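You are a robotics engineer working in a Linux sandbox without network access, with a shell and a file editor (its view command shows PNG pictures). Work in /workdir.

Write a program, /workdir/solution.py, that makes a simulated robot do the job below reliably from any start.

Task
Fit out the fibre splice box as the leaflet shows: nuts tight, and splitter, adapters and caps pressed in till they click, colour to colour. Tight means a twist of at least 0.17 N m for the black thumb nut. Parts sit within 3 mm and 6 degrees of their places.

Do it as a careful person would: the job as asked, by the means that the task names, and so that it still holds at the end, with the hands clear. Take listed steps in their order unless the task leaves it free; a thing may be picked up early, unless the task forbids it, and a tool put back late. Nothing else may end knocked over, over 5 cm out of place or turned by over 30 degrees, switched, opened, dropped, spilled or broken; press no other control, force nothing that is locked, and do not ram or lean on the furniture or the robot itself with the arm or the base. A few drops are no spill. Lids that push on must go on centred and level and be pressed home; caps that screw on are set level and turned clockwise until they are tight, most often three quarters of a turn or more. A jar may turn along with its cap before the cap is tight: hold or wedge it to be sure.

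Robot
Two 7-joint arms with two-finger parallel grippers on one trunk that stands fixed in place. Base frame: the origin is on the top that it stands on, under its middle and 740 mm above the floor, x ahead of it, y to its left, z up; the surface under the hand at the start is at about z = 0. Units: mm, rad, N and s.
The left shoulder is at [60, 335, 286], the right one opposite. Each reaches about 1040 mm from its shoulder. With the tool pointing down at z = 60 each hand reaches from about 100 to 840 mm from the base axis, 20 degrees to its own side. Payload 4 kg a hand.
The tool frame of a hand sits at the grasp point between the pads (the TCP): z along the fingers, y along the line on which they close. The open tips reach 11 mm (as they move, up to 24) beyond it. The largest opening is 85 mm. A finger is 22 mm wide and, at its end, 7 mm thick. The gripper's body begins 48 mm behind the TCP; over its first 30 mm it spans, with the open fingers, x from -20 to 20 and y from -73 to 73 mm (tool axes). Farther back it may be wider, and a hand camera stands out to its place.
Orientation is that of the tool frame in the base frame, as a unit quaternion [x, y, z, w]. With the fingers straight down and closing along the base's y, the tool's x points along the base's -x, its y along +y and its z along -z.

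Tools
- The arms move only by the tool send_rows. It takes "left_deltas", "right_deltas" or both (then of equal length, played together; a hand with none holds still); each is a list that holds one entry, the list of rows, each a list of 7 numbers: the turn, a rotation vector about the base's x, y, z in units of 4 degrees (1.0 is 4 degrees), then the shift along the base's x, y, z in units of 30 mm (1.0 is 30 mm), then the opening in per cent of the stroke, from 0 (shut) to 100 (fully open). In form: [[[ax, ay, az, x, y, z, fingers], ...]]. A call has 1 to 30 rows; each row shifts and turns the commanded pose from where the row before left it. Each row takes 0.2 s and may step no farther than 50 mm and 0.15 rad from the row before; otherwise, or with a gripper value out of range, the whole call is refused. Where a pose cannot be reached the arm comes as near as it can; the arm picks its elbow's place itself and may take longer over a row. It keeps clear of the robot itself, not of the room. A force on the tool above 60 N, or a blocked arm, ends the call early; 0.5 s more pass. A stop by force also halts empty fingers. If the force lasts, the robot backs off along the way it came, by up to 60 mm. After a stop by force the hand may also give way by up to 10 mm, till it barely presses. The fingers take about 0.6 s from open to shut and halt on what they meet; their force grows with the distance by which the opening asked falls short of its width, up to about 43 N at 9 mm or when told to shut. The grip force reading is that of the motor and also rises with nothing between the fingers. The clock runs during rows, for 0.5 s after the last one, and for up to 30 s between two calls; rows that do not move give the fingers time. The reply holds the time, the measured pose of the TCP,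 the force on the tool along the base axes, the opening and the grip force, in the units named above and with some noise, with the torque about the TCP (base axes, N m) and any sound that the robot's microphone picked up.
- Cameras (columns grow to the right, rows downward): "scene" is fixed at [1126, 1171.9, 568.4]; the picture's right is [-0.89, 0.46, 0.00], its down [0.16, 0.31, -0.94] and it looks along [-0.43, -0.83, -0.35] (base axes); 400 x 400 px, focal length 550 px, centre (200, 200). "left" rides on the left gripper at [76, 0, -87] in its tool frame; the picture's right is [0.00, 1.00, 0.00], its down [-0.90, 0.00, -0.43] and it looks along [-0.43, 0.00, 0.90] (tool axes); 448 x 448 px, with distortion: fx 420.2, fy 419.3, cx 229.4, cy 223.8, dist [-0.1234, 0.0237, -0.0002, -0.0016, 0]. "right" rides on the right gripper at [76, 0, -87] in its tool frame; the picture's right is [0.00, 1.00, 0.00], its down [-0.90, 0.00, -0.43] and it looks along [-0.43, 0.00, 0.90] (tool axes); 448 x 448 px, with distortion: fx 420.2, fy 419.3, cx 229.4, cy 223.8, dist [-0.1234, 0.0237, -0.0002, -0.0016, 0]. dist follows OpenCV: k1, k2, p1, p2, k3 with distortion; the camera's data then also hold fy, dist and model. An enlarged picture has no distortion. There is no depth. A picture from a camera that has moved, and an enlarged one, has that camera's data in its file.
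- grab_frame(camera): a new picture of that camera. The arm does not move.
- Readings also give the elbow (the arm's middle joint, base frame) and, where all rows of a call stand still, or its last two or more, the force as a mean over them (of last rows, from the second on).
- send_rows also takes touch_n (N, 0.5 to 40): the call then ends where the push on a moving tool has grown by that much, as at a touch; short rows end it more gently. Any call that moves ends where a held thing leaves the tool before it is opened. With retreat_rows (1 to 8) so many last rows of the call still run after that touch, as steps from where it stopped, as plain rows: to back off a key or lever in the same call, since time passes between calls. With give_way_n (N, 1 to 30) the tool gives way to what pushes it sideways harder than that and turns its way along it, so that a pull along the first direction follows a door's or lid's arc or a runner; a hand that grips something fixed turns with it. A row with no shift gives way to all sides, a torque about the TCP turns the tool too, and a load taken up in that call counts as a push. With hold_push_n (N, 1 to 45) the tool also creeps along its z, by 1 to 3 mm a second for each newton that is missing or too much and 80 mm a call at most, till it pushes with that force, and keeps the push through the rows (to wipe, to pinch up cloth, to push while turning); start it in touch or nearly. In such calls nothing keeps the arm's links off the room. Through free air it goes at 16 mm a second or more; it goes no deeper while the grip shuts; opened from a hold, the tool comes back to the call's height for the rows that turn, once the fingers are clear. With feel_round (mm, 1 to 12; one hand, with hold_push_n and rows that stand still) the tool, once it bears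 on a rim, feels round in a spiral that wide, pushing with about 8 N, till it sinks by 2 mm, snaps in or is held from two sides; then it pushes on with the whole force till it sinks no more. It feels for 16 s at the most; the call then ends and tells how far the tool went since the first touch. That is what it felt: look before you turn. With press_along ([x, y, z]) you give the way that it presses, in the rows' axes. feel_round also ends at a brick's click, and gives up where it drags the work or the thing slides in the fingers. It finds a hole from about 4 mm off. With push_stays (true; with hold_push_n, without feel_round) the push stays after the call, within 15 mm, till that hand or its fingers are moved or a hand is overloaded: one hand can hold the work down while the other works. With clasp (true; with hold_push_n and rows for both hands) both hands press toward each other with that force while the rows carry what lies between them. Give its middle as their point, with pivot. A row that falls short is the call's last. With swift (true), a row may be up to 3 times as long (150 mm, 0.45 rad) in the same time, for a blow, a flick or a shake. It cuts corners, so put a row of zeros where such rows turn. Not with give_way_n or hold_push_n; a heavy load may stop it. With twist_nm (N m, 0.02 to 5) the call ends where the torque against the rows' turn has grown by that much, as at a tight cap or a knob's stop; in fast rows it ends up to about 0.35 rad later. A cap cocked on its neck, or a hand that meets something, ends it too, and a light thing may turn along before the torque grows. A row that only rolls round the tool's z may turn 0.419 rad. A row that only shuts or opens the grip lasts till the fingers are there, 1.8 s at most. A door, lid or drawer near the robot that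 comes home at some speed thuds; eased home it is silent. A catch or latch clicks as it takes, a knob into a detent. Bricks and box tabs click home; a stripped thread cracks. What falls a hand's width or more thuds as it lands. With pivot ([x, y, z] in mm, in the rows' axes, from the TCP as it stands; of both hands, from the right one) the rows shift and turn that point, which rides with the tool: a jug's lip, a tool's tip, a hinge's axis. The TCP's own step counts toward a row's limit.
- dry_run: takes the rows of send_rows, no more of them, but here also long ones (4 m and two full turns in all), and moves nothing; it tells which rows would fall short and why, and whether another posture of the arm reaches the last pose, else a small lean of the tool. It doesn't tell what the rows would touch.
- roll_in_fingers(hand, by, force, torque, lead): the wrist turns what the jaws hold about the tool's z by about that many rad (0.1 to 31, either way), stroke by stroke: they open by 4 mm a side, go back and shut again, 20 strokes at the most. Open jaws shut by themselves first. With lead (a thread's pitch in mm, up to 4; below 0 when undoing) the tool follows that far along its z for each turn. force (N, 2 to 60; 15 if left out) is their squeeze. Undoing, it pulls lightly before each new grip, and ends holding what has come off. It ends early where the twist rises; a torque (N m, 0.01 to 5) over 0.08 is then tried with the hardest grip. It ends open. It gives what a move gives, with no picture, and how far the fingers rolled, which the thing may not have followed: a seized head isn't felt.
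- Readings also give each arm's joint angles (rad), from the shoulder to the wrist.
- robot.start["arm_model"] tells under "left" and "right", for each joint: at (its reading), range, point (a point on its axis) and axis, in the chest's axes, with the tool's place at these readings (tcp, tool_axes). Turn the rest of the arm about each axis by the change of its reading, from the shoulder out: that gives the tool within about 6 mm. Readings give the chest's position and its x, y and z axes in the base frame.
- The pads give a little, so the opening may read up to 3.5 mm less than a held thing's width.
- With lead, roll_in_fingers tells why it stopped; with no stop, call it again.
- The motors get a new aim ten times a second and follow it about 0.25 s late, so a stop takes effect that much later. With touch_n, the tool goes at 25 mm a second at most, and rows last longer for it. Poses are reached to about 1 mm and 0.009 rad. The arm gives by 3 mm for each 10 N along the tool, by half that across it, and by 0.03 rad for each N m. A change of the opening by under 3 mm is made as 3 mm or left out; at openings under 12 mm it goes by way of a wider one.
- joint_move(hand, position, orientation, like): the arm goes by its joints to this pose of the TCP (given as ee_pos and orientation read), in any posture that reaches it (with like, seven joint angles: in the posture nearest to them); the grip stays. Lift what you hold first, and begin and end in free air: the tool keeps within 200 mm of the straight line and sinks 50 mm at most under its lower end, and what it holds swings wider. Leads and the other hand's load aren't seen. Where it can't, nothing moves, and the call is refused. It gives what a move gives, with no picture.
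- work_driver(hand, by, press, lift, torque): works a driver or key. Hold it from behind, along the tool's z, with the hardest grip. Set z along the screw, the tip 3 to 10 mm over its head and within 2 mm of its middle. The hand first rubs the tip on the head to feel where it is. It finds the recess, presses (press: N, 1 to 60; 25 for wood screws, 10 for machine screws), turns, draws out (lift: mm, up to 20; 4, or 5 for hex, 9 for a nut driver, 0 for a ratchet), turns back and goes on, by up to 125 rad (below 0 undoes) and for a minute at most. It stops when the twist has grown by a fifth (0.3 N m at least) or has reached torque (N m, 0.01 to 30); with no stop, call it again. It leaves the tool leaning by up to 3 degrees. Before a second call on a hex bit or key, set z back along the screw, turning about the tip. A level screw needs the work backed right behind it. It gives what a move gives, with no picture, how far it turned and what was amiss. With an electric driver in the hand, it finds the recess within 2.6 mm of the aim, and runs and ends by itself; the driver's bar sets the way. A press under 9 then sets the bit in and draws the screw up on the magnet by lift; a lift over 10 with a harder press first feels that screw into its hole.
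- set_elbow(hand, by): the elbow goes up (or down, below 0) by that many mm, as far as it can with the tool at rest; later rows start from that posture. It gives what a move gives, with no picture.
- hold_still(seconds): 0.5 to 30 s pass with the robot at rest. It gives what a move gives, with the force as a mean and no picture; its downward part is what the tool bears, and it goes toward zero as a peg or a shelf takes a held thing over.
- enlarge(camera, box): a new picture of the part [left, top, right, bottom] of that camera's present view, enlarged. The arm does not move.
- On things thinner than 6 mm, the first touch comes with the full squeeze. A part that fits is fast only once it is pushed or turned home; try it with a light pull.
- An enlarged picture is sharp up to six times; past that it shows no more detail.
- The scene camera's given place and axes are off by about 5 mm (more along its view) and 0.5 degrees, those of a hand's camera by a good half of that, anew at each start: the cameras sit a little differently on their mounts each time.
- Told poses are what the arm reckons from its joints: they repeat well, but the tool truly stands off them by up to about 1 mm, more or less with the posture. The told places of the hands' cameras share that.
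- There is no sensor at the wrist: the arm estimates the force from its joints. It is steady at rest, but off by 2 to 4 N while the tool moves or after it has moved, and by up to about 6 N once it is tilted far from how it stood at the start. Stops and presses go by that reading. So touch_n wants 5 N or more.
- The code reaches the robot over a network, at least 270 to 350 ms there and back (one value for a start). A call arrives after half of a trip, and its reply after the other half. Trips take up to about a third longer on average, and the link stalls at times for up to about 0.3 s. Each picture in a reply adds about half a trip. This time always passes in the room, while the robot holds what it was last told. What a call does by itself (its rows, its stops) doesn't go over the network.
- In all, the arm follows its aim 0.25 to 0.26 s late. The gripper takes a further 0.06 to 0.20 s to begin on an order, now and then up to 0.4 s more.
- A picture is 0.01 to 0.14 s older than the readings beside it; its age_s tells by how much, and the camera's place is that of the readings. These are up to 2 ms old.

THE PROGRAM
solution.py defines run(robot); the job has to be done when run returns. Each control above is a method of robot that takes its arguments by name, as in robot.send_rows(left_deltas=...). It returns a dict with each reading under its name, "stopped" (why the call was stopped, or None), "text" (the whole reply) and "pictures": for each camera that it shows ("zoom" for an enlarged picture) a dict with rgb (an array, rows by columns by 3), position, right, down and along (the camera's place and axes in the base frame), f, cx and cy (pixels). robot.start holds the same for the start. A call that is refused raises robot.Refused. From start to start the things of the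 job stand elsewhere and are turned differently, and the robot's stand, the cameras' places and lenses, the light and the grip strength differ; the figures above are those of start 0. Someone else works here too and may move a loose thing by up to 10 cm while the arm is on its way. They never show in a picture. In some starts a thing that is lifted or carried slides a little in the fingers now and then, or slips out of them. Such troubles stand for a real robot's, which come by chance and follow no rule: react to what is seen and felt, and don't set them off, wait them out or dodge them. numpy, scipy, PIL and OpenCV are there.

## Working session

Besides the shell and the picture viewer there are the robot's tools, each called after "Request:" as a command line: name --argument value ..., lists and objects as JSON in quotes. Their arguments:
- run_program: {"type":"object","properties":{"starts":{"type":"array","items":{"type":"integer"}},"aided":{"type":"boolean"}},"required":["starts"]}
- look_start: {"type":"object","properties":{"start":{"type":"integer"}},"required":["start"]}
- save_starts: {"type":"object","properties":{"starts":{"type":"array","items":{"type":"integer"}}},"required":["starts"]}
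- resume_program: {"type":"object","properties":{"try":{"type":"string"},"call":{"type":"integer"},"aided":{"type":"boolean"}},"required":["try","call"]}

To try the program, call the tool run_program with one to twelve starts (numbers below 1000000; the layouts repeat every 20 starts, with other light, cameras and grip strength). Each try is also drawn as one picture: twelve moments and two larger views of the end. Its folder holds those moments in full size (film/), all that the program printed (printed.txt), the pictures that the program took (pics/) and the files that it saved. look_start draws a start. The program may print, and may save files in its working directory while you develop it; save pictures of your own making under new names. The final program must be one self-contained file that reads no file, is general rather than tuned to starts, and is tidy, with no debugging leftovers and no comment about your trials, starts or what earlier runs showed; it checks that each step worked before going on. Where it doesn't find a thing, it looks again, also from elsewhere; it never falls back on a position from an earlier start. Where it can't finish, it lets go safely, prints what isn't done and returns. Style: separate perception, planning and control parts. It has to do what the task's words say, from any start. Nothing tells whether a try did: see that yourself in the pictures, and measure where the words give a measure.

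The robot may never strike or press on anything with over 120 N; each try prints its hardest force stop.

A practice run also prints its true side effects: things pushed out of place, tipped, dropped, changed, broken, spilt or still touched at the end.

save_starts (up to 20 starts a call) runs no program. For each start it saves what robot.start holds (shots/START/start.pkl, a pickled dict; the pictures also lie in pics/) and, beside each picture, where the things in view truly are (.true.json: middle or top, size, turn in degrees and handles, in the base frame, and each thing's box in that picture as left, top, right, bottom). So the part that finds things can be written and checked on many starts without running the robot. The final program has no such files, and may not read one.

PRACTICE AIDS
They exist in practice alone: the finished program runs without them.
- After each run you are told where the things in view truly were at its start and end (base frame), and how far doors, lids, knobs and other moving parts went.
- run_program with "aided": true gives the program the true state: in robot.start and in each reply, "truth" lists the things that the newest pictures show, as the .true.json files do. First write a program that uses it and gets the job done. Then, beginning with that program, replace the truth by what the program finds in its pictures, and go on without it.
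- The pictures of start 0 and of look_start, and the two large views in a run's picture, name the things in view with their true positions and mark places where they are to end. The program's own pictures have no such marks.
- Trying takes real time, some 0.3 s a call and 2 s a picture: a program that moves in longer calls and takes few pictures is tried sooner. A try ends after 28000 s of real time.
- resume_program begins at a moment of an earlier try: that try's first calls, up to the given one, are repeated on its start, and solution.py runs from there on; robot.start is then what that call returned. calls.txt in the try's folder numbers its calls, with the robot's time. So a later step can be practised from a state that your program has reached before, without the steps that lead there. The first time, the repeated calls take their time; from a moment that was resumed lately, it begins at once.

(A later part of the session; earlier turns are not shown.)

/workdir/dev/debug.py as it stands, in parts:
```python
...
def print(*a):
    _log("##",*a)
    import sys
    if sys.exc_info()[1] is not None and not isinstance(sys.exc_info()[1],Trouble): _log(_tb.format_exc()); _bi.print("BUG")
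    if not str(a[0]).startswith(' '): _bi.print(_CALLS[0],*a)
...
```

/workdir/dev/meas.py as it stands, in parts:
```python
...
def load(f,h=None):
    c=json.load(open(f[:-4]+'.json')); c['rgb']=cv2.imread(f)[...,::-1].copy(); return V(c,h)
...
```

```bash
cd /workdir; mkdir -p dev/src_045; cp src/* dev/src_045/; dev/build.sh final; python3 dev/lint.py; md5sum solution.py; sed -n '6,26p;86,138p' src/20_perception.py; sed -n '/^def top_evidence/,/^def look_alikes/p' src/20_perception.py; grep -n -i "start [0-9]\|trial\|debug\|open(" solution.py
```

```text
2235 solution.py
unused ['_', 'run']
undefined []
attr stored never read {'thing'}
longest 143 20
6790913992d81ed123dfb90aa288b835  solution.py
LABELS = ("table", "white", "grey", "black", "blue", "green", "red", "yellow", "orange", "hidden")
TABLE, WHITE, GREY, BLACK, HIDDEN = (LABELS.index(name) for name in ("table", "white", "grey", "black", "hidden"))

# Hues are the logarithms of red over green and blue over green. The table is beige, and the others are counted from it.
BEIGE = (0.2, -0.4)
HUES = {"table": (0, 0), "grey": (-0.02, 0.15), "blue": (-0.45, 0.8), "green": (-0.85, -0.35), "red": (0.95, 0.1),
        "yellow": (0, -0.85), "orange": (0.42, -0.38)}

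# A reading above GLARE may in truth be higher still. The hue is then in doubt, and the amount of blue has to tell.
GLARE = math.log(246 + 12)
BLUES = {"table": 0, "grey": 0.4, "blue": 0.4, "green": -0.45, "red": -0.8, "yellow": -1, "orange": -0.62}

# How well each label of a pixel agrees with the colour of a solid.
AGREEMENT = {"white": {"white": 1, "grey": 0.6}, "black": {"black": 1, "grey": 0.5}, "grey": {"grey": 1, "black": 1, "table": 0.3},
             "metal": {"white": 1, "grey": 1, "black": 0.5, "table": 0.3}, "winding": {"yellow": 1, "orange": 1, "black": 0.8},
             "floor": {"grey": 1, "black": 1}, "splices": {"white": 1, "grey": 1, "black": 1, "table": 1},
             "orange": {"orange": 1, "yellow": 0.9, "red": 0.7}, **{colour: {colour: 1} for colour in PORTS}}


def label_weights(colour):
    return np.array([AGREEMENT[colour].get(label, 0) for label in LABELS])
        return np.where(self.within(pixels), image[row, column], outside)

    @cached_property
    def logs(self):
        """The logarithms of red, green and blue."""
        return np.moveaxis(np.log(cv2.GaussianBlur(self.rgb, (0, 0), 0.8) + 12), -1, 0).copy()

    @cached_property
    def tones(self):
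        """Brightness and hue of each pixel."""
        red, green, blue = self.logs
        return (red + green + blue) / 3, np.dstack([red - green, blue - green])

    def compare(self, hue):
        """How far each pixel is from a hue, and its logarithms, of which those in glare are raised to suit that hue."""
        offsets = np.float32([hue[0], 0, hue[1]])[:, None, None]
        logs = np.where(self.logs > GLARE, (self.logs - offsets).max(axis=0) + offsets, self.logs)
        return np.linalg.norm(logs - logs[1] - offsets, axis=0), logs

    def sheen(self, white, table):
        """Those patches of sheer white that fade into the table at their rims, as no thing does."""
        numbers, near = cv2.connectedComponents(white.astype(np.uint8))[1], np.ones((9, 9))
        drops = GLARE - cv2.erode(self.logs[2], near)
        soft = (drops < 0.06) & (cv2.dilate(table.astype(np.uint8), near) > 0)
        fading, rims = (np.bincount(numbers.ravel(), mask.ravel()) for mask in (soft, drops > 0))
        return white & (fading > 0.6 * rims)[numbers]

    @property
    def labels(self):
        return self._labels(tuple(self.camera.table_hue))

    @lru_cache(maxsize=32)
    def _labels(self, table_hue):
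        gap, logs = self.compare(table_hue)
        glaring = (self.logs > GLARE).sum(axis=0)
        bare = logs[:, (gap < 0.05) & (glaring < 3)]
        level = np.median(bare, axis=1) if bare.shape[1] > 2000 else np.percentile(logs, 90, axis=(1, 2))
        brightness, gaps = logs.mean(axis=0) - level.mean(), []
        for name, offset in HUES.items():
            gap, logs = self.compare(np.add(table_hue, offset))
            excess = logs[2] - level[2] - BLUES[name]
            gaps.append(gap + (glaring > 0) * np.maximum(0.5 * excess - 0.05, 0.1 * np.abs(excess)))
        labels = np.array([LABELS.index(name) for name in HUES], np.uint8)[np.argmin(gaps, axis=0)]
        labels[glaring == 3] = WHITE
        labels[self.sheen(glaring == 3, labels == TABLE)] = TABLE
        plain = (labels == GREY) | (labels == TABLE)
        labels[(labels == GREY) & (brightness > -0.05)] = WHITE
        labels[plain & (brightness < -0.65)] = BLACK
        labels[self.cover([self.gripper]) > 0] = HIDDEN
        return labels


# ---- Fitting a shape to the edges in pictures ----
def top_evidence(view, thing, others):
    """Above zero if the side that is taken for the thing's top looks like it, and below zero if it does not."""
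    shape, top = thing.shape, thing.shape.corners[:, 2].max()
    facing = unit(view.pose[:3, 3] - apply(thing.pose, (0, 0, top))) @ thing.pose[:3, 2]
    labels = np.where(view.cover(others), HIDDEN, view.labels)

    def shown(image, points):
        return view.sample(np.where(labels == HIDDEN, np.nan, image), apply(thing.pose, points), np.nan)

    if shape.hollow:
        rim, inside = (shown(view.tones[0], circle(shape.hollow + k, 0, 0, top).points) for k in (1.4, -1.8))
        scores = 0.15 + inside - rim
    elif shape is SPLITTER:     # its sticker is of a warmer colour than the metal at its ends
        warmth, sticker = view.logs[0] - view.logs[2], shape.face[np.abs(shape.face[:, 0]) > 5]
        scores = shown(warmth, sticker) - shown(warmth, sticker + np.sign(sticker) * (13, 0, 0)) - 0.22
    else:
        scores = shown(label_weights("splices")[labels], shape.face) - 0.2
    scores = scores[~np.isnan(scores)]
    return facing * scores.mean() if facing > 0.08 and len(scores) > 15 else 0


def face_up(views, thing, others=()):
    """The thing itself, or the thing turned over if the views show its top on the other side."""
    over = thing.at(thing.pose @ UPSIDE_DOWN)
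    if thing.shape.hollow or thing.shape.face is not None:
        return max((thing, over), key=lambda option: sum(top_evidence(view, option, others) for view in views))
    return over if thing.shape.reversible and over.pose[2, 2] > 0.4 else thing


def look_alikes(thing):
```

Request:
run_program --starts '[243,260,261,262,263,264,265,266,267,268,269,270]'

```text
start 243: the program ran to its end; ended at 1646 s after 863 calls; force stops 1, the hardest at 60 N; side effects: none; picture: runs/045_start243/film.png
truly, at the start (base frame, mm): splice box base middle [490.0, -20.0, 35.0], turned 90.0 degrees; cable grommet middle [541.0, 412.0, 13.0], turned 7.0 degrees; cable grommet middle [663.0, 221.0, 13.0], turned 124.0 degrees; slack fibre drum middle [379.0, -262.0, 13.0], turned -7.0 degrees; blue splice cassette middle [558.0, -269.0, 6.0], turned 88.0 degrees; orange splice cassette middle [476.0, -302.0, 6.0], turned 85.0 degrees; green splice cassette middle [638.0, -229.0, 6.0], turned 93.0 degrees; cassette cover middle [258.0, -343.0, 9.0], turned -122.0 degrees; blue bulkhead adapter middle [400.0, 243.0, 12.0], turned -128.0 degrees; blue sealing cap middle [343.0, 317.0, 9.0], turned 104.0 degrees; green bulkhead adapter middle [650.0, 315.0, 12.0], turned -42.0 degrees; green sealing cap middle [497.0, 260.0, 9.0], turned -139.0 degrees; red bulkhead adapter middle [659.0, 26.0, 12.0], turned 3.0 degrees; red sealing cap middle [462.0, 399.0, 9.0], turned 120.0 degrees; yellow bulkhead adapter middle [359.0, -29.0, 12.0], turned -44.0 degrees; yellow sealing cap middle [521.0, 146.0, 9.0], turned -90.0 degrees
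truly, at the end (base frame, mm): splice box base middle [382.0, -262.0, 35.0], turned 43.0 degrees; cable grommet middle [489.0, -190.0, 19.0], turned 43.0 degrees; cable grommet middle [302.0, -364.0, 19.0], turned 43.0 degrees; slack fibre drum middle [346.0, -312.0, 19.0], turned -102.0 degrees; blue splice cassette middle [347.0, -225.0, 26.0], turned 43.0 degrees; orange splice cassette middle [347.0, -224.0, 38.0], turned 43.0 degrees; green splice cassette middle [346.0, -225.0, 50.0], turned 43.0 degrees; cassette cover middle [345.0, -225.0, 65.0], turned -137.0 degrees; blue bulkhead adapter middle [373.0, -358.0, 32.0], turned 163.0 degrees; blue sealing cap middle [373.0, -358.0, 47.0], turned -155.0 degrees; green bulkhead adapter middle [408.0, -325.0, 32.0], turned 163.0 degrees; green sealing cap middle [408.0, -325.0, 47.0], turned -151.0 degrees; red bulkhead adapter middle [443.0, -292.0, 32.0], turned 162.0 degrees; red sealing cap middle [443.0, -292.0, 47.0], turned -146.0 degrees; yellow bulkhead adapter middle [478.0, -259.0, 32.0], turned 79.0 degrees; yellow sealing cap middle [478.0, -259.0, 47.0], turned -170.0 degrees
Trying again: the right arm stopped in row 2 (right hand): the force on the tool passed its limit at 60 N (the readings are from after the stop); the commanded pose is now the measured one.
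Trying again: the box is not where it was.
The splice box is fitted out.

start 260: the program ran to its end; ended at 1646 s after 811 calls; force stops 0; side effects: none; picture: runs/045_start260/film.png
truly, at the start (base frame, mm): splice box base middle [490.0, -20.0, 35.0], turned 90.0 degrees; cable grommet middle [373.0, 197.0, 13.0], turned 169.0 degrees; cable grommet middle [431.0, 420.0, 13.0], turned 7.0 degrees; slack fibre drum middle [653.0, -170.0, 13.0], turned -154.0 degrees; blue splice cassette middle [517.0, -301.0, 6.0], turned 111.0 degrees; orange splice cassette middle [343.0, -122.0, 6.0], turned 99.0 degrees; green splice cassette middle [626.0, -324.0, 6.0], turned 85.0 degrees; cassette cover middle [360.0, -374.0, 9.0], turned -25.0 degrees; blue bulkhead adapter middle [622.0, 415.0, 12.0], turned 14.0 degrees; blue sealing cap middle [506.0, 360.0, 9.0], turned -39.0 degrees; green bulkhead adapter middle [686.0, 60.0, 12.0], turned 21.0 degrees; green sealing cap middle [433.0, 307.0, 9.0], turned -123.0 degrees; red bulkhead adapter middle [628.0, 73.0, 12.0], turned -105.0 degrees; red sealing cap middle [630.0, -44.0, 9.0], turned -126.0 degrees; yellow bulkhead adapter middle [336.0, 95.0, 12.0], turned -22.0 degrees; yellow sealing cap middle [600.0, 240.0, 9.0], turned 81.0 degrees
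truly, at the end (base frame, mm): splice box base middle [490.0, -20.0, 35.0], turned 90.0 degrees; cable grommet middle [509.0, -148.0, 19.0], turned 90.0 degrees; cable grommet middle [510.0, 108.0, 19.0], turned 90.0 degrees; slack fibre drum middle [502.0, -81.0, 19.0], turned 145.0 degrees; blue splice cassette middle [438.0, -19.0, 26.0], turned 90.0 degrees; orange splice cassette middle [438.0, -21.0, 38.0], turned 90.0 degrees; green splice cassette middle [438.0, -19.0, 50.0], turned 90.0 degrees; cassette cover middle [438.0, -19.0, 65.0], turned 90.0 degrees; blue bulkhead adapter middle [554.0, -92.0, 32.0], turned 131.0 degrees; blue sealing cap middle [554.0, -92.0, 47.0], turned -46.0 degrees; green bulkhead adapter middle [554.0, -44.0, 32.0], turned -150.0 degrees; green sealing cap middle [554.0, -44.0, 47.0], turned -124.0 degrees; red bulkhead adapter middle [554.0, 4.0, 32.0], turned -150.0 degrees; red sealing cap middle [554.0, 4.0, 47.0], turned -154.0 degrees; yellow bulkhead adapter middle [554.0, 52.0, 31.0], turned 150.0 degrees; yellow sealing cap middle [554.0, 52.0, 47.0], turned 113.0 degrees
Trying again: the blue adapter left the fingers.
Trying again: the blue adapter has slid in the fingers.
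The splice box is fitted out.

start 261: the program ran to its end; ended at 1691 s after 857 calls; force stops 0; side effects: none; picture: runs/045_start261/film.png
truly, at the start (base frame, mm): splice box base middle [441.0, -70.0, 35.0], turned 3.0 degrees; cable grommet middle [519.0, 246.0, 13.0], turned 15.0 degrees; cable grommet middle [428.0, 87.0, 13.0], turned 9.0 degrees; slack fibre drum middle [622.0, -82.0, 13.0], turned 45.0 degrees; blue splice cassette middle [539.0, -317.0, 6.0], turned 95.0 degrees; orange splice cassette middle [446.0, -309.0, 6.0], turned -89.0 degrees; green splice cassette middle [630.0, -304.0, 6.0], turned 85.0 degrees; cassette cover middle [257.0, -344.0, 9.0], turned 76.0 degrees; blue bulkhead adapter middle [254.0, 324.0, 12.0], turned -30.0 degrees; blue sealing cap middle [699.0, -25.0, 9.0], turned -83.0 degrees; green bulkhead adapter middle [411.0, 351.0, 12.0], turned 103.0 degrees; green sealing cap middle [375.0, 258.0, 9.0], turned 123.0 degrees; red bulkhead adapter middle [494.0, 407.0, 12.0], turned 104.0 degrees; red sealing cap middle [345.0, 135.0, 9.0], turned -103.0 degrees; yellow bulkhead adapter middle [622.0, 123.0, 12.0], turned -118.0 degrees; yellow sealing cap middle [576.0, 244.0, 9.0], turned -112.0 degrees
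truly, at the end (base frame, mm): splice box base middle [441.0, -69.0, 35.0], turned 3.0 degrees; cable grommet middle [570.0, -83.0, 19.0], turned 3.0 degrees; cable grommet middle [314.0, -96.0, 19.0], turned 3.0 degrees; slack fibre drum middle [382.0, -85.0, 19.0], turned 53.0 degrees; blue splice cassette middle [439.0, -17.0, 26.0], turned 3.0 degrees; orange splice cassette middle [439.0, -17.0, 38.0], turned -177.0 degrees; green splice cassette middle [439.0, -18.0, 50.0], turned -177.0 degrees; cassette cover middle [439.0, -18.0, 65.0], turned -177.0 degrees; blue bulkhead adapter middle [372.0, -137.0, 32.0], turned 123.0 degrees; blue sealing cap middle [372.0, -137.0, 47.0], turned -68.0 degrees; green bulkhead adapter middle [420.0, -135.0, 32.0], turned -147.0 degrees; green sealing cap middle [420.0, -135.0, 47.0], turned 121.0 degrees; red bulkhead adapter middle [468.0, -132.0, 32.0], turned -147.0 degrees; red sealing cap middle [468.0, -132.0, 47.0], turned -142.0 degrees; yellow bulkhead adapter middle [516.0, -130.0, 32.0], turned -162.0 degrees; yellow sealing cap middle [516.0, -130.0, 47.0], turned 167.0 degrees
Trying again: the green cassette did not come between the fingers.
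Trying again: the green cassette left the fingers.
Trying again: the splitter left the fingers.
Trying again: the yellow cap left the fingers.
The splice box is fitted out.

start 262: the program ran to its end; ended at 1571 s after 802 calls; force stops 0; side effects: none; picture: runs/045_start262/film.png
truly, at the start (base frame, mm): splice box base middle [403.0, -78.0, 35.0], turned 45.0 degrees; cable grommet middle [563.0, 141.0, 13.0], turned -137.0 degrees; cable grommet middle [487.0, 174.0, 13.0], turned -153.0 degrees; slack fibre drum middle [440.0, -276.0, 13.0], turned 100.0 degrees; blue splice cassette middle [265.0, -302.0, 6.0], turned 43.0 degrees; orange splice cassette middle [180.0, -244.0, 6.0], turned 46.0 degrees; green splice cassette middle [339.0, -368.0, 6.0], turned 48.0 degrees; cassette cover middle [13.0, -138.0, 9.0], turned 47.0 degrees; blue bulkhead adapter middle [334.0, 68.0, 12.0], turned -33.0 degrees; blue sealing cap middle [611.0, -81.0, 9.0], turned 153.0 degrees; green bulkhead adapter middle [580.0, -127.0, 12.0], turned 179.0 degrees; green sealing cap middle [290.0, 13.0, 9.0], turned 161.0 degrees; red bulkhead adapter middle [215.0, -28.0, 12.0], turned -157.0 degrees; red sealing cap middle [423.0, 154.0, 9.0], turned 100.0 degrees; yellow bulkhead adapter middle [498.0, -187.0, 12.0], turned 160.0 degrees; yellow sealing cap middle [645.0, 280.0, 9.0], turned -65.0 degrees
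truly, at the end (base frame, mm): splice box base middle [402.0, -77.0, 35.0], turned 45.0 degrees; cable grommet middle [507.0, -1.0, 19.0], turned -135.0 degrees; cable grommet middle [326.0, -182.0, 19.0], turned -135.0 degrees; slack fibre drum middle [368.0, -128.0, 19.0], turned -4.0 degrees; blue splice cassette middle [366.0, -39.0, 26.0], turned 45.0 degrees; orange splice cassette middle [366.0, -42.0, 38.0], turned -135.0 degrees; green splice cassette middle [367.0, -40.0, 50.0], turned 45.0 degrees; cassette cover middle [367.0, -40.0, 65.0], turned 45.0 degrees; blue bulkhead adapter middle [397.0, -173.0, 32.0], turned -149.0 degrees; blue sealing cap middle [397.0, -173.0, 47.0], turned 128.0 degrees; green bulkhead adapter middle [431.0, -140.0, 32.0], turned 135.0 degrees; green sealing cap middle [431.0, -140.0, 47.0], turned 151.0 degrees; red bulkhead adapter middle [465.0, -106.0, 32.0], turned -150.0 degrees; red sealing cap middle [465.0, -106.0, 47.0], turned 118.0 degrees; yellow bulkhead adapter middle [499.0, -72.0, 32.0], turned 135.0 degrees; yellow sealing cap middle [499.0, -72.0, 47.0], turned -80.0 degrees
Trying again: the blue cassette has slid in the fingers.
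The splice box is fitted out.

start 263: the program ran to its end; ended at 1525 s after 773 calls; force stops 0; side effects: none; picture: runs/045_start263/film.png
truly, at the start (base frame, mm): splice box base middle [490.0, -20.0, 35.0], turned 90.0 degrees; cable grommet middle [541.0, 412.0, 13.0], turned 7.0 degrees; cable grommet middle [663.0, 221.0, 13.0], turned 124.0 degrees; slack fibre drum middle [379.0, -262.0, 13.0], turned -7.0 degrees; blue splice cassette middle [558.0, -269.0, 6.0], turned 88.0 degrees; orange splice cassette middle [476.0, -302.0, 6.0], turned 85.0 degrees; green splice cassette middle [638.0, -229.0, 6.0], turned 93.0 degrees; cassette cover middle [258.0, -343.0, 9.0], turned -122.0 degrees; blue bulkhead adapter middle [400.0, 243.0, 12.0], turned -128.0 degrees; blue sealing cap middle [343.0, 317.0, 9.0], turned 104.0 degrees; green bulkhead adapter middle [650.0, 315.0, 12.0], turned -42.0 degrees; green sealing cap middle [497.0, 260.0, 9.0], turned -139.0 degrees; red bulkhead adapter middle [659.0, 26.0, 12.0], turned 3.0 degrees; red sealing cap middle [462.0, 399.0, 9.0], turned 120.0 degrees; yellow bulkhead adapter middle [359.0, -29.0, 12.0], turned -44.0 degrees; yellow sealing cap middle [521.0, 146.0, 9.0], turned -90.0 degrees
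truly, at the end (base frame, mm): splice box base middle [490.0, -20.0, 35.0], turned 90.0 degrees; cable grommet middle [510.0, 108.0, 19.0], turned 90.0 degrees; cable grommet middle [510.0, -148.0, 19.0], turned -90.0 degrees; slack fibre drum middle [502.0, -80.0, 19.0], turned -70.0 degrees; blue splice cassette middle [438.0, -19.0, 26.0], turned 90.0 degrees; orange splice cassette middle [439.0, -19.0, 38.0], turned 90.0 degrees; green splice cassette middle [437.0, -19.0, 50.0], turned 90.0 degrees; cassette cover middle [439.0, -21.0, 65.0], turned -90.0 degrees; blue bulkhead adapter middle [554.0, -92.0, 32.0], turned -150.0 degrees; blue sealing cap middle [554.0, -92.0, 47.0], turned 132.0 degrees; green bulkhead adapter middle [554.0, -44.0, 32.0], turned -149.0 degrees; green sealing cap middle [554.0, -44.0, 47.0], turned -175.0 degrees; red bulkhead adapter middle [554.0, 4.0, 32.0], turned -150.0 degrees; red sealing cap middle [554.0, 4.0, 47.0], turned 132.0 degrees; yellow bulkhead adapter middle [554.0, 52.0, 32.0], turned 135.0 degrees; yellow sealing cap middle [554.0, 52.0, 47.0], turned -30.0 degrees
Trying again: the splitter left the fingers.
Trying again: the grommet left the fingers.
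The splice box is fitted out.

start 264: the program ran to its end; ended at 1545 s after 775 calls; force stops 0; side effects: none; picture: runs/045_start264/film.png
truly, at the start (base frame, mm): splice box base middle [512.0, -18.0, 35.0], turned 91.0 degrees; cable grommet middle [600.0, 281.0, 13.0], turned -8.0 degrees; cable grommet middle [426.0, 354.0, 13.0], turned -17.0 degrees; slack fibre drum middle [329.0, -23.0, 13.0], turned 55.0 degrees; blue splice cassette middle [543.0, -273.0, 6.0], turned 83.0 degrees; orange splice cassette middle [438.0, -270.0, 6.0], turned 100.0 degrees; green splice cassette middle [636.0, -265.0, 6.0], turned 93.0 degrees; cassette cover middle [256.0, -309.0, 9.0], turned -177.0 degrees; blue bulkhead adapter middle [689.0, 321.0, 12.0], turned 116.0 degrees; blue sealing cap middle [666.0, 424.0, 9.0], turned 162.0 degrees; green bulkhead adapter middle [453.0, 298.0, 12.0], turned 110.0 degrees; green sealing cap middle [424.0, 418.0, 9.0], turned 7.0 degrees; red bulkhead adapter middle [531.0, 345.0, 12.0], turned -160.0 degrees; red sealing cap middle [450.0, 232.0, 9.0], turned 102.0 degrees; yellow bulkhead adapter middle [591.0, 349.0, 12.0], turned -2.0 degrees; yellow sealing cap middle [531.0, 151.0, 9.0], turned 66.0 degrees
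truly, at the end (base frame, mm): splice box base middle [512.0, -19.0, 35.0], turned 91.0 degrees; cable grommet middle [534.0, -146.0, 19.0], turned 91.0 degrees; cable grommet middle [531.0, 109.0, 19.0], turned -89.0 degrees; slack fibre drum middle [525.0, -78.0, 19.0], turned 13.0 degrees; blue splice cassette middle [460.0, -18.0, 26.0], turned 91.0 degrees; orange splice cassette middle [461.0, -18.0, 38.0], turned 91.0 degrees; green splice cassette middle [461.0, -18.0, 50.0], turned 91.0 degrees; cassette cover middle [459.0, -20.0, 65.0], turned -89.0 degrees; blue bulkhead adapter middle [577.0, -90.0, 32.0], turned -149.0 degrees; blue sealing cap middle [577.0, -90.0, 47.0], turned 174.0 degrees; green bulkhead adapter middle [576.0, -42.0, 32.0], turned -149.0 degrees; green sealing cap middle [576.0, -42.0, 47.0], turned 37.0 degrees; red bulkhead adapter middle [576.0, 6.0, 32.0], turned -149.0 degrees; red sealing cap middle [576.0, 6.0, 47.0], turned 118.0 degrees; yellow bulkhead adapter middle [575.0, 54.0, 31.0], turned -149.0 degrees; yellow sealing cap middle [575.0, 54.0, 47.0], turned 125.0 degrees
Trying again: the cover did not come between the fingers.
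The splice box is fitted out.

start 265: the program ran to its end; ended at 1588 s after 814 calls; force stops 0; side effects: none; picture: runs/045_start265/film.png
truly, at the start (base frame, mm): splice box base middle [505.0, 59.0, 35.0], turned 90.0 degrees; cable grommet middle [362.0, 415.0, 13.0], turned 57.0 degrees; cable grommet middle [461.0, 385.0, 13.0], turned -9.0 degrees; slack fibre drum middle [650.0, 128.0, 13.0], turned -98.0 degrees; blue splice cassette middle [548.0, -209.0, 6.0], turned 86.0 degrees; orange splice cassette middle [428.0, -162.0, 6.0], turned 88.0 degrees; green splice cassette middle [643.0, -210.0, 6.0], turned 76.0 degrees; cassette cover middle [352.0, -74.0, 9.0], turned -91.0 degrees; blue bulkhead adapter middle [329.0, 215.0, 12.0], turned -55.0 degrees; blue sealing cap middle [385.0, 371.0, 9.0], turned 35.0 degrees; green bulkhead adapter middle [435.0, 519.0, 12.0], turned -134.0 degrees; green sealing cap middle [436.0, 468.0, 9.0], turned -138.0 degrees; red bulkhead adapter middle [260.0, 282.0, 12.0], turned 61.0 degrees; red sealing cap middle [672.0, 277.0, 9.0], turned -19.0 degrees; yellow bulkhead adapter middle [553.0, 310.0, 12.0], turned -162.0 degrees; yellow sealing cap middle [643.0, 0.0, 9.0], turned 64.0 degrees
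truly, at the end (base frame, mm): splice box base middle [505.0, 59.0, 35.0], turned 90.0 degrees; cable grommet middle [524.0, 187.0, 19.0], turned 90.0 degrees; cable grommet middle [525.0, -69.0, 19.0], turned 91.0 degrees; slack fibre drum middle [517.0, 0.0, 19.0], turned 5.0 degrees; blue splice cassette middle [453.0, 60.0, 26.0], turned 90.0 degrees; orange splice cassette middle [453.0, 60.0, 38.0], turned 90.0 degrees; green splice cassette middle [453.0, 60.0, 50.0], turned 91.0 degrees; cassette cover middle [453.0, 60.0, 65.0], turned -89.0 degrees; blue bulkhead adapter middle [569.0, -12.0, 32.0], turned -150.0 degrees; blue sealing cap middle [569.0, -12.0, 47.0], turned 59.0 degrees; green bulkhead adapter middle [569.0, 36.0, 32.0], turned -149.0 degrees; green sealing cap middle [569.0, 36.0, 47.0], turned -135.0 degrees; red bulkhead adapter middle [568.0, 84.0, 32.0], turned -44.0 degrees; red sealing cap middle [568.0, 84.0, 47.0], turned -16.0 degrees; yellow bulkhead adapter middle [568.0, 132.0, 32.0], turned -78.0 degrees; yellow sealing cap middle [568.0, 132.0, 47.0], turned 98.0 degrees
Trying again: the green cassette did not come between the fingers.
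The splice box is fitted out.

start 266: the program ran to its end; ended at 1573 s after 782 calls; force stops 0; side effects: none; picture: runs/045_start266/film.png
truly, at the start (base frame, mm): splice box base middle [440.0, -16.0, 35.0], turned 75.0 degrees; cable grommet middle [672.0, 121.0, 13.0], turned -94.0 degrees; cable grommet middle [682.0, 337.0, 13.0], turned -41.0 degrees; slack fibre drum middle [618.0, -72.0, 13.0], turned 154.0 degrees; blue splice cassette middle [556.0, -276.0, 6.0], turned 89.0 degrees; orange splice cassette middle [462.0, -297.0, 6.0], turned -89.0 degrees; green splice cassette middle [652.0, -309.0, 6.0], turned 76.0 degrees; cassette cover middle [261.0, -332.0, 9.0], turned -74.0 degrees; blue bulkhead adapter middle [655.0, 217.0, 12.0], turned 166.0 degrees; blue sealing cap middle [514.0, 320.0, 9.0], turned 162.0 degrees; green bulkhead adapter middle [646.0, 71.0, 12.0], turned -79.0 degrees; green sealing cap middle [381.0, 306.0, 9.0], turned -117.0 degrees; red bulkhead adapter middle [307.0, 322.0, 12.0], turned 58.0 degrees; red sealing cap middle [429.0, 395.0, 9.0], turned -108.0 degrees; yellow bulkhead adapter middle [645.0, 418.0, 12.0], turned -58.0 degrees; yellow sealing cap middle [341.0, 213.0, 9.0], turned 162.0 degrees
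truly, at the end (base frame, mm): splice box base middle [440.0, -15.0, 35.0], turned 75.0 degrees; cable grommet middle [427.0, -144.0, 19.0], turned -105.0 degrees; cable grommet middle [493.0, 104.0, 19.0], turned -105.0 degrees; slack fibre drum middle [436.0, -76.0, 19.0], turned 99.0 degrees; blue splice cassette middle [391.0, -1.0, 26.0], turned 75.0 degrees; orange splice cassette middle [391.0, -1.0, 38.0], turned -105.0 degrees; green splice cassette middle [391.0, -1.0, 50.0], turned 75.0 degrees; cassette cover middle [391.0, -3.0, 65.0], turned -105.0 degrees; blue bulkhead adapter middle [483.0, -101.0, 32.0], turned -150.0 degrees; blue sealing cap middle [483.0, -101.0, 47.0], turned -178.0 degrees; green bulkhead adapter middle [496.0, -55.0, 32.0], turned -150.0 degrees; green sealing cap middle [496.0, -55.0, 47.0], turned -117.0 degrees; red bulkhead adapter middle [508.0, -9.0, 32.0], turned -61.0 degrees; red sealing cap middle [508.0, -9.0, 47.0], turned -101.0 degrees; yellow bulkhead adapter middle [521.0, 38.0, 32.0], turned -135.0 degrees; yellow sealing cap middle [521.0, 38.0, 47.0], turned 154.0 degrees
Trying again: the cover has slid in the fingers.
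The splice box is fitted out.

start 267: the program ran to its end; ended at 1921 s after 986 calls; force stops 0; side effects: none; picture: runs/045_start267/film.png
truly, at the start (base frame, mm): splice box base middle [469.0, -21.0, 35.0], turned 85.0 degrees; cable grommet middle [333.0, 76.0, 13.0], turned -155.0 degrees; cable grommet middle [642.0, 361.0, 13.0], turned -119.0 degrees; slack fibre drum middle [636.0, 3.0, 13.0], turned -109.0 degrees; blue splice cassette middle [547.0, -275.0, 6.0], turned 90.0 degrees; orange splice cassette middle [470.0, -280.0, 6.0], turned 93.0 degrees; green splice cassette middle [645.0, -306.0, 6.0], turned -77.0 degrees; cassette cover middle [385.0, -354.0, 9.0], turned 91.0 degrees; blue bulkhead adapter middle [322.0, -49.0, 12.0], turned 94.0 degrees; blue sealing cap middle [677.0, 145.0, 9.0], turned 13.0 degrees; green bulkhead adapter middle [247.0, 227.0, 12.0], turned -92.0 degrees; green sealing cap middle [632.0, 235.0, 9.0], turned -107.0 degrees; red bulkhead adapter middle [409.0, 285.0, 12.0], turned -48.0 degrees; red sealing cap middle [326.0, 247.0, 9.0], turned -42.0 degrees; yellow bulkhead adapter middle [507.0, 215.0, 12.0], turned 48.0 degrees; yellow sealing cap middle [419.0, 373.0, 9.0], turned -107.0 degrees
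truly, at the end (base frame, mm): splice box base middle [468.0, -21.0, 35.0], turned 85.0 degrees; cable grommet middle [477.0, -151.0, 19.0], turned -95.0 degrees; cable grommet middle [499.0, 104.0, 19.0], turned -95.0 degrees; slack fibre drum middle [475.0, -82.0, 19.0], turned -85.0 degrees; blue splice cassette middle [417.0, -16.0, 26.0], turned 85.0 degrees; orange splice cassette middle [417.0, -16.0, 38.0], turned 85.0 degrees; green splice cassette middle [417.0, -16.0, 50.0], turned -95.0 degrees; cassette cover middle [417.0, -17.0, 65.0], turned 85.0 degrees; blue bulkhead adapter middle [526.0, -99.0, 32.0], turned 130.0 degrees; blue sealing cap middle [526.0, -99.0, 47.0], turned 18.0 degrees; green bulkhead adapter middle [530.0, -51.0, 32.0], turned -155.0 degrees; green sealing cap middle [530.0, -51.0, 47.0], turned -93.0 degrees; red bulkhead adapter middle [534.0, -3.0, 32.0], turned -140.0 degrees; red sealing cap middle [534.0, -3.0, 47.0], turned -47.0 degrees; yellow bulkhead adapter middle [538.0, 45.0, 31.0], turned 65.0 degrees; yellow sealing cap middle [538.0, 45.0, 47.0], turned -104.0 degrees
Trying again: the orange cassette did not come between the fingers.
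Trying again: the splitter has slid in the fingers.
Trying again: the splitter left the fingers.
Trying again: the yellow adapter left the fingers.
Trying again: the yellow adapter left the fingers.
The splice box is fitted out.

start 268: the program ran to its end; ended at 1419 s after 708 calls; force stops 0; side effects: none; picture: runs/045_start268/film.png
truly, at the start (base frame, mm): splice box base middle [469.0, -39.0, 35.0], turned 88.0 degrees; cable grommet middle [666.0, 56.0, 13.0], turned -140.0 degrees; cable grommet middle [408.0, 235.0, 13.0], turned -157.0 degrees; slack fibre drum middle [620.0, -43.0, 13.0], turned 55.0 degrees; blue splice cassette middle [538.0, -281.0, 6.0], turned 85.0 degrees; orange splice cassette middle [459.0, -275.0, 6.0], turned 90.0 degrees; green splice cassette middle [636.0, -269.0, 6.0], turned -89.0 degrees; cassette cover middle [235.0, -307.0, 9.0], turned -141.0 degrees; blue bulkhead adapter middle [473.0, 140.0, 12.0], turned -22.0 degrees; blue sealing cap middle [600.0, 52.0, 9.0], turned 78.0 degrees; green bulkhead adapter middle [314.0, 294.0, 12.0], turned -168.0 degrees; green sealing cap middle [405.0, 122.0, 9.0], turned -80.0 degrees; red bulkhead adapter middle [323.0, 79.0, 12.0], turned 9.0 degrees; red sealing cap middle [575.0, 227.0, 9.0], turned 164.0 degrees; yellow bulkhead adapter middle [568.0, 318.0, 12.0], turned -167.0 degrees; yellow sealing cap middle [412.0, 356.0, 9.0], turned 134.0 degrees
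truly, at the end (base frame, mm): splice box base middle [468.0, -38.0, 35.0], turned 87.0 degrees; cable grommet middle [483.0, -168.0, 19.0], turned -93.0 degrees; cable grommet middle [495.0, 88.0, 19.0], turned -93.0 degrees; slack fibre drum middle [478.0, -99.0, 19.0], turned 9.0 degrees; blue splice cassette middle [417.0, -35.0, 26.0], turned 87.0 degrees; orange splice cassette middle [417.0, -36.0, 38.0], turned 88.0 degrees; green splice cassette middle [416.0, -35.0, 50.0], turned -92.0 degrees; cassette cover middle [417.0, -36.0, 65.0], turned -93.0 degrees; blue bulkhead adapter middle [529.0, -113.0, 32.0], turned -153.0 degrees; blue sealing cap middle [529.0, -113.0, 47.0], turned 62.0 degrees; green bulkhead adapter middle [531.0, -65.0, 32.0], turned 117.0 degrees; green sealing cap middle [531.0, -65.0, 47.0], turned -40.0 degrees; red bulkhead adapter middle [533.0, -18.0, 32.0], turned 147.0 degrees; red sealing cap middle [534.0, -18.0, 47.0], turned -157.0 degrees; yellow bulkhead adapter middle [536.0, 30.0, 32.0], turned -138.0 degrees; yellow sealing cap middle [536.0, 30.0, 47.0], turned 135.0 degrees
The splice box is fitted out.

start 269: the program ran to its end; ended at 2039 s after 1060 calls; force stops 0; side effects: none; picture: runs/045_start269/film.png
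truly, at the start (base frame, mm): splice box base middle [410.0, 42.0, 35.0], turned -95.0 degrees; cable grommet middle [643.0, 358.0, 13.0], turned 125.0 degrees; cable grommet middle [501.0, 305.0, 13.0], turned -145.0 degrees; slack fibre drum middle [557.0, -92.0, 13.0], turned -6.0 degrees; blue splice cassette middle [541.0, -222.0, 6.0], turned -98.0 degrees; orange splice cassette middle [447.0, -232.0, 6.0], turned 99.0 degrees; green splice cassette middle [632.0, -233.0, 6.0], turned 91.0 degrees; cassette cover middle [353.0, -251.0, 9.0], turned -82.0 degrees; blue bulkhead adapter middle [528.0, 462.0, 12.0], turned 80.0 degrees; blue sealing cap middle [540.0, 376.0, 9.0], turned -66.0 degrees; green bulkhead adapter middle [567.0, 44.0, 12.0], turned 143.0 degrees; green sealing cap middle [350.0, 364.0, 9.0], turned 100.0 degrees; red bulkhead adapter middle [336.0, 258.0, 12.0], turned 20.0 degrees; red sealing cap middle [674.0, 208.0, 9.0], turned 28.0 degrees; yellow bulkhead adapter middle [403.0, 342.0, 12.0], turned -149.0 degrees; yellow sealing cap middle [394.0, 424.0, 9.0], turned 103.0 degrees
truly, at the end (base frame, mm): splice box base middle [411.0, 42.0, 35.0], turned -95.0 degrees; cable grommet middle [380.0, -84.0, 19.0], turned 86.0 degrees; cable grommet middle [402.0, 172.0, 19.0], turned -95.0 degrees; slack fibre drum middle [404.0, 103.0, 19.0], turned -25.0 degrees; blue splice cassette middle [463.0, 38.0, 26.0], turned -95.0 degrees; orange splice cassette middle [463.0, 39.0, 38.0], turned 85.0 degrees; green splice cassette middle [463.0, 39.0, 50.0], turned 85.0 degrees; cassette cover middle [462.0, 39.0, 65.0], turned -95.0 degrees; blue bulkhead adapter middle [353.0, 119.0, 32.0], turned 49.0 degrees; blue sealing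 cap middle [353.0, 119.0, 47.0], turned -46.0 degrees; green bulkhead adapter middle [349.0, 71.0, 32.0], turned -125.0 degrees; green sealing cap middle [349.0, 71.0, 47.0], turned 106.0 degrees; red bulkhead adapter middle [345.0, 23.0, 32.0], turned -125.0 degrees; red sealing cap middle [346.0, 23.0, 47.0], turned 21.0 degrees; yellow bulkhead adapter middle [341.0, -24.0, 32.0], turned -125.0 degrees; yellow sealing cap middle [341.0, -24.0, 47.0], turned 103.0 degrees
Trying again: the drum left the fingers.
Trying again: the splitter left the fingers.
Trying again: the splitter left the fingers.
Trying again: the right arm stopped in row 1 (right hand): the held thing left the tool; the commanded pose is now the measured one.
Trying again: the splitter could not be taken hold of where it lay.
Trying again: the splitter left the fingers.
Trying again: the grommet did not come between the fingers.
Trying again: the blue adapter left the fingers.
The splice box is fitted out.

start 270: the program ran to its end; ended at 1612 s after 813 calls; force stops 0; side effects: none; picture: runs/045_start270/film.png
truly, at the start (base frame, mm): splice box base middle [554.0, -3.0, 35.0], turned 83.0 degrees; cable grommet middle [370.0, 231.0, 13.0], turned 89.0 degrees; cable grommet middle [198.0, 236.0, 13.0], turned -40.0 degrees; slack fibre drum middle [376.0, -129.0, 13.0], turned 41.0 degrees; blue splice cassette middle [551.0, -251.0, 6.0], turned 91.0 degrees; orange splice cassette middle [408.0, -234.0, 6.0], turned -17.0 degrees; green splice cassette middle [626.0, -274.0, 6.0], turned 89.0 degrees; cassette cover middle [414.0, -366.0, 9.0], turned -157.0 degrees; blue bulkhead adapter middle [253.0, 381.0, 12.0], turned 129.0 degrees; blue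 sealing cap middle [656.0, 325.0, 9.0], turned 1.0 degrees; green bulkhead adapter middle [583.0, 254.0, 12.0], turned 155.0 degrees; green sealing cap middle [336.0, 118.0, 9.0], turned 124.0 degrees; red bulkhead adapter middle [655.0, 258.0, 12.0], turned -110.0 degrees; red sealing cap middle [603.0, 343.0, 9.0], turned -14.0 degrees; yellow bulkhead adapter middle [582.0, 406.0, 12.0], turned 142.0 degrees; yellow sealing cap middle [460.0, 255.0, 9.0], turned 130.0 degrees
truly, at the end (base frame, mm): splice box base middle [554.0, -4.0, 35.0], turned 83.0 degrees; cable grommet middle [559.0, -133.0, 19.0], turned 84.0 degrees; cable grommet middle [588.0, 122.0, 19.0], turned 83.0 degrees; slack fibre drum middle [559.0, -64.0, 19.0], turned -20.0 degrees; blue splice cassette middle [502.0, 3.0, 26.0], turned 83.0 degrees; orange splice cassette middle [503.0, 3.0, 38.0], turned 83.0 degrees; green splice cassette middle [502.0, 3.0, 50.0], turned 83.0 degrees; cassette cover middle [502.0, 2.0, 65.0], turned -96.0 degrees; blue sealing cap middle [609.0, -83.0, 47.0], turned 33.0 degrees; green bulkhead adapter middle [614.0, -35.0, 32.0], turned -157.0 degrees; green sealing cap middle [614.0, -35.0, 47.0], turned 92.0 degrees; red bulkhead adapter middle [620.0, 13.0, 32.0], turned -142.0 degrees; red sealing cap middle [620.0, 13.0, 47.0], turned 2.0 degrees; yellow bulkhead adapter middle [626.0, 60.0, 32.0], turned 98.0 degrees; yellow sealing cap middle [626.0, 60.0, 47.0], turned 148.0 degrees; splitter module middle [570.0, 35.0, 16.0], turned 83.0 degrees
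Trying again: the blue adapter has slid in the fingers.
The splice box is fitted out.
```

View /workdir/runs/045_start243/film.png

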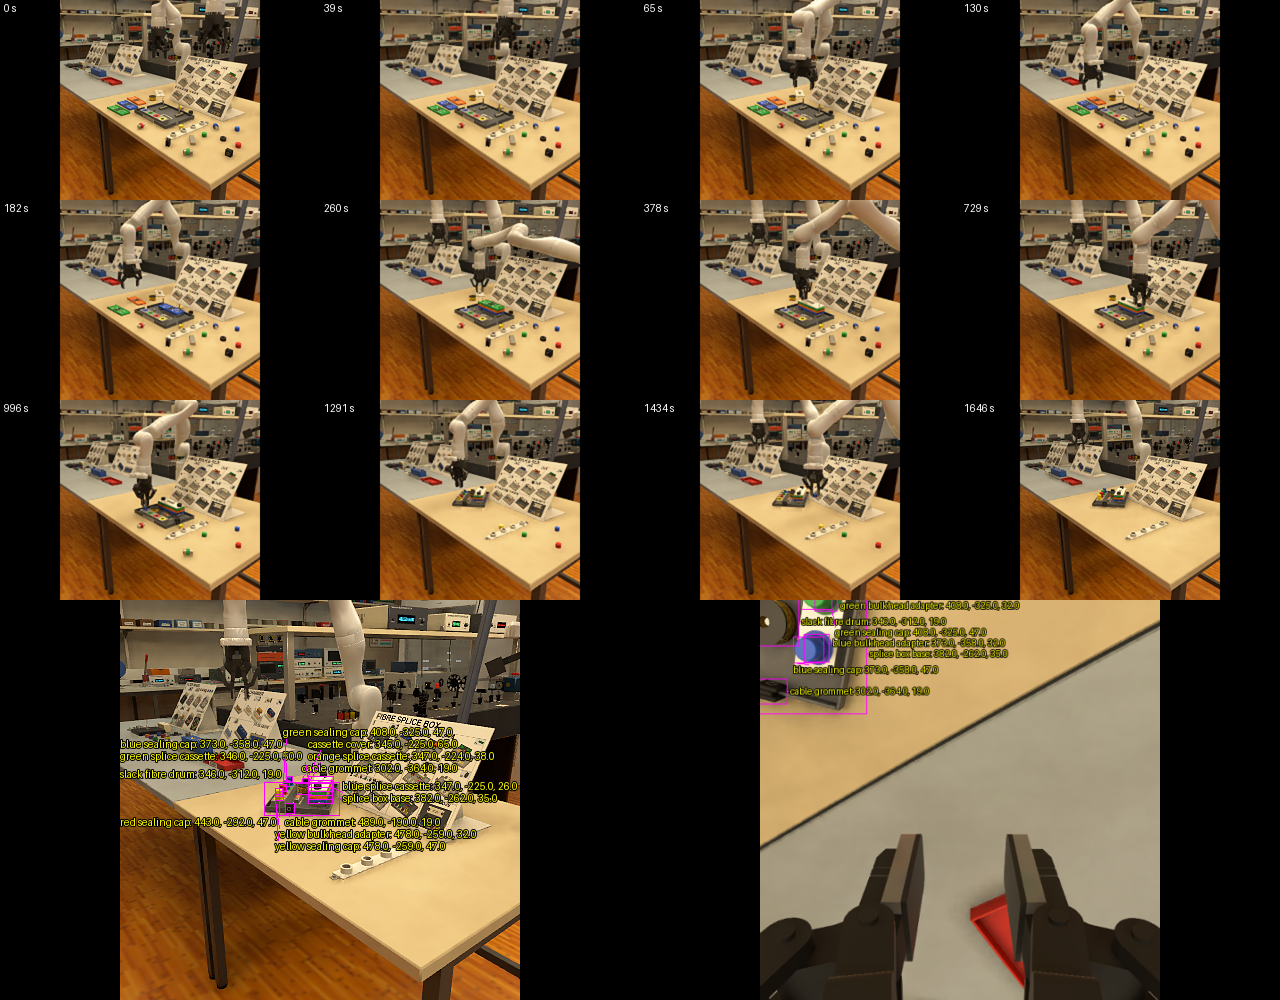

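```bash
cd /workdir/runs/045_start243; grep -v "s send_rows$\|s dry_run$\|s enlarge$" calls.txt | cut -c1-160 | tail -20; python3 - <<'E'
import json,glob
L=[]
for f in sorted(glob.glob('pics/*_zoom.json')):
    c=json.load(open(f)); L.append((int(f[5:8]),round(c['f']),[round(x) for x in c['position']]))
print([x[0] for x in L if x[2][2]>420])
E
sed -n 1,205p /workdir/src/40_control.py
```

```text
200 377.6 s roll_in_fingers
202 439.2 s roll_in_fingers
204 494.5 s roll_in_fingers
206 514.5 s roll_in_fingers
233 614.9 s roll_in_fingers
235 675.9 s roll_in_fingers
237 728.9 s roll_in_fingers
239 736.4 s roll_in_fingers
395 957.3 s set_elbow
506 1118.9 s set_elbow
656 1361.0 s set_elbow
[9, 12, 16, 20, 23, 30, 34, 37, 41, 44, 654, 657, 660, 666, 669, 672, 849, 852, 855, 858, 861, 867, 870, 874, 877, 880]

# ======================================================================================
# Control
# ======================================================================================

FULL_GAP = 85.2
TOUCH = 8           # N
HARDEST = 48        # N
GIVE = 0.4          # mm that the arm gives for each N, at the least
THREAD = 1.1        # mm that a nut sinks in a turn
PATIENCE = 10       # tries at one step
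TWISTS = (0.22, 0.3)    # N m: to run a nut down, and then to make sure of it
BENDS = (1, 5)      # the joints that bend the shoulder and the wrist


class Trouble(Exception):
    """Something did not go as planned; the step may be tried again."""


class Lost(Trouble):
    """A thing is no longer where it was last known to be."""

    def __init__(self, thing, how):
        super().__init__(f"the {thing.shape.name} {how}")
        self.thing = thing


def around(thing, margin):
    """The corners of a block that holds the thing with a margin."""
    low, high = thing.shape.corners.min(axis=0) - margin, thing.shape.corners.max(axis=0) + margin
    return apply(thing.pose, list(itertools.product(*zip(low, high))))


class Arm:
    """One arm with its gripper and camera, and what it holds. `aim` is the pose that it was last told."""

    def __init__(self, robot, readings, hand):
        self.robot, self.readings, self.hand = robot, readings, hand
        self.reach, self.camera = Reach(robot.start, hand), Camera()
        self.lens = robot.start["pictures"][hand]
        axes = np.array([self.lens[name] for name in ("right", "down", "along")]).T
        self.mount = inverse(self.pose) @ frame(axes, self.lens["position"])
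        self.aim, self.opening = self.pose, self.gap
        self.shape = self.grip = None
        self.taken_from = None  # the pose that the held part had when the fingers shut on it
        self.snapped = False    # whether a snap has been heard since this was last cleared
        self.trail = deque(maxlen=5)    # the ends of its last routes

    def reading(self, name):
        return np.array(self.readings[f"{self.hand}_{name}"], float)

    @property
    def pose(self):
        return frame(Rotation.from_quat(self.reading("orientation")).as_matrix(), self.reading("ee_pos"))

    @property
    def gap(self):
        return float(self.reading("finger_gap"))

    @property
    def held(self):
        return Thing(self.shape, self.pose @ inverse(self.grip.tool))

    @property
    def body(self):
        return gripper(self.pose, self.grip.width - 1 if self.grip else self.gap)

    def call(self, control, **arguments):
        try:
            reply = getattr(self.robot, control)(**arguments)
        except self.robot.Refused as refusal:
            raise Trouble(f"the robot refused {control}: {refusal}") from refusal
        self.readings.update(reply)
        self.snapped |= "snap" in reply["text"]
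        return reply

    # ---- Moving ----

    def rows(self, poses):
        rows = []
        for before, after in zip([self.aim, *poses], poses):
            change = Rotation.from_matrix(after[:3, :3] @ before[:3, :3].T).as_rotvec(degrees=True)
            rows.append([*(change / 4).tolist(), *((after - before)[:3, 3] / 30).tolist(), 100 * min(self.opening / FULL_GAP, 1)])
        return {f"{self.hand}_deltas": [rows]}

    def can_follow(self, poses):
        some = poses[::-math.ceil(len(poses) / 30)][::-1]
        try:
            return "fall short" not in self.robot.dry_run(**self.rows(some))["text"]
        except self.robot.Refused:
            return False

    def send(self, poses, **options):
        """Moves through the poses and gives the last reply. Any stop but an asked-for touch is trouble."""
        for first in range(0, len(poses), 30):
            some = poses[first:first + 30]
            reply = self.call("send_rows", **self.rows(some), **options)
            touched = "as much as was asked" in (reply["stopped"] or "")
            fault = "out of reach" if "out of reach" in reply["text"] else not touched and reply["stopped"]
            if touched:
                self.aim = at_height(some[-1], self.pose[2, 3]) if some[-1][2, 2] < -0.99 else self.pose
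            else:
                self.aim = self.pose if fault else some[-1]
            self.check_hold()
            if fault:
                raise Trouble(f"the {self.hand} arm {fault}")
            if touched:
                break
        return reply

    def glide(self, poses):
        """Moves through free air, and learns from where it arrives how far the arm stands off its aim."""
        self.send(poses + poses[-1:])
        self.aim = self.aim @ twist(0.5 * untwist(inverse(self.aim) @ self.pose))

    def raise_elbow(self):
        sag = self.reach.elbow_height(self.pose) - self.reading("elbow")[2]
        if sag > 45:
            self.call("set_elbow", hand=self.hand, by=float(sag))

    def follow(self, route):
        """Goes along a route. The elbow sinks towards the leaflet as the tool leans over, so it is put up on the way."""
        for _, poses in itertools.groupby(route, key=lambda pose: angle_between(pose[:3, 2], -Z) // 32):
            self.glide(list(poses))
            self.raise_elbow()
        self.trail.append(route[-1])

    def move(self, goal, row_shift=25):
        self.glide(line(self.aim, goal, row_shift))

    def feel(self, poses, touch=TOUCH):
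        """Moves through the poses, and tells whether the tool met something on the way. It is left unloaded."""
        if self.send(poses + poses[-1:], touch_n=touch)["stopped"]:
            return True
        held_up = self.pose[2, 3] > self.aim[2, 3] + 2
        if held_up:
            self.send([at_height(self.aim, self.pose[2, 3])])
        return held_up

    def press(self, lowest_height):
        """Pushes down harder and harder, until something snaps or the tool has sunk below a height.

        Under load the arm also strays outward, which would cock the part, so the aim follows the sideways force."""
        start, place = self.aim, self.pose[:3, 3]
        inward = unit((self.reach.shoulder - place) * (1, 1, 0))
        for _ in range(24):
            force = self.reading("wrist_force")
            if self.snapped or self.pose[2, 3] < lowest_height or force[2] > HARDEST:
                break
            down = min(4, GIVE * (HARDEST + 6 - force[2]))
            aside = 0.15 * down * inward + 0.3 * force + 0.3 * (place - self.pose[:3, 3])
            self.send(line(self.aim, shift(*aside[:2], -down) @ self.aim, 3))
        self.send(line(self.aim, at_height(start, self.pose[2, 3]), 10))

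    def withdraw(self, height):
        """Draws the hand out from among the things, along its fingers or else straight up."""
        length = min(height - self.aim[2, 3], 100)
        for goal in (backed(self.aim, length), raised(self.aim, length), backed(self.aim, length / 2)) if length > 5 else ():
            if goal[2, 3] > self.aim[2, 3] - 5 and self.can_follow(line(self.aim, goal)):
                self.move(goal)
                return

    @property
    def flipped(self):
        """Whether the shoulder or the wrist is bent backward, in which posture the arm soon comes to its end."""
        return any(self.reading("joint angles")[joint] < 0 for joint in BENDS)

    def unflip(self):
        """Takes the same pose with the shoulder and the wrist bent forward. The hand swings about on the way."""
        for joint in BENDS:
            angles, rolls = self.reading("joint angles"), [joint - 1, joint + 1]
            if angles[joint] < 0:
                angles[joint] *= -1
                angles[rolls] -= np.copysign(math.pi, angles[rolls])
                self.call("joint_move", hand=self.hand, position=self.reading("ee_pos").tolist(),
                          orientation=self.reading("orientation").tolist(), like=angles.tolist())
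                self.aim = self.pose

    # ---- Holding ----

    def set_opening(self, opening):
        self.opening = opening
        self.send([self.aim])

    def fits(self, grip, tolerance):
        return abs(self.gap + 0.8 - grip.width) < tolerance

    def check_hold(self):
        if self.shape and not self.fits(self.grip, 4):
            lost, self.shape, self.grip = self.held, None, None
            raise Lost(lost, "left the fingers")

    def take(self, thing, grip):
        """Shuts the fingers on a part; tells whether it is between them, and else opens them again."""
        opening = self.opening
        self.set_opening(0)
        if self.fits(grip, 2.5):
            self.shape, self.grip = thing.shape, replace(grip, tool=inverse(thing.pose) @ self.pose)
            self.taken_from = thing.pose
        else:
            self.set_opening(opening)
        return self.shape is not None

    def let_go(self, play=8):
        width, self.shape, self.grip = self.grip.width, None, None
```

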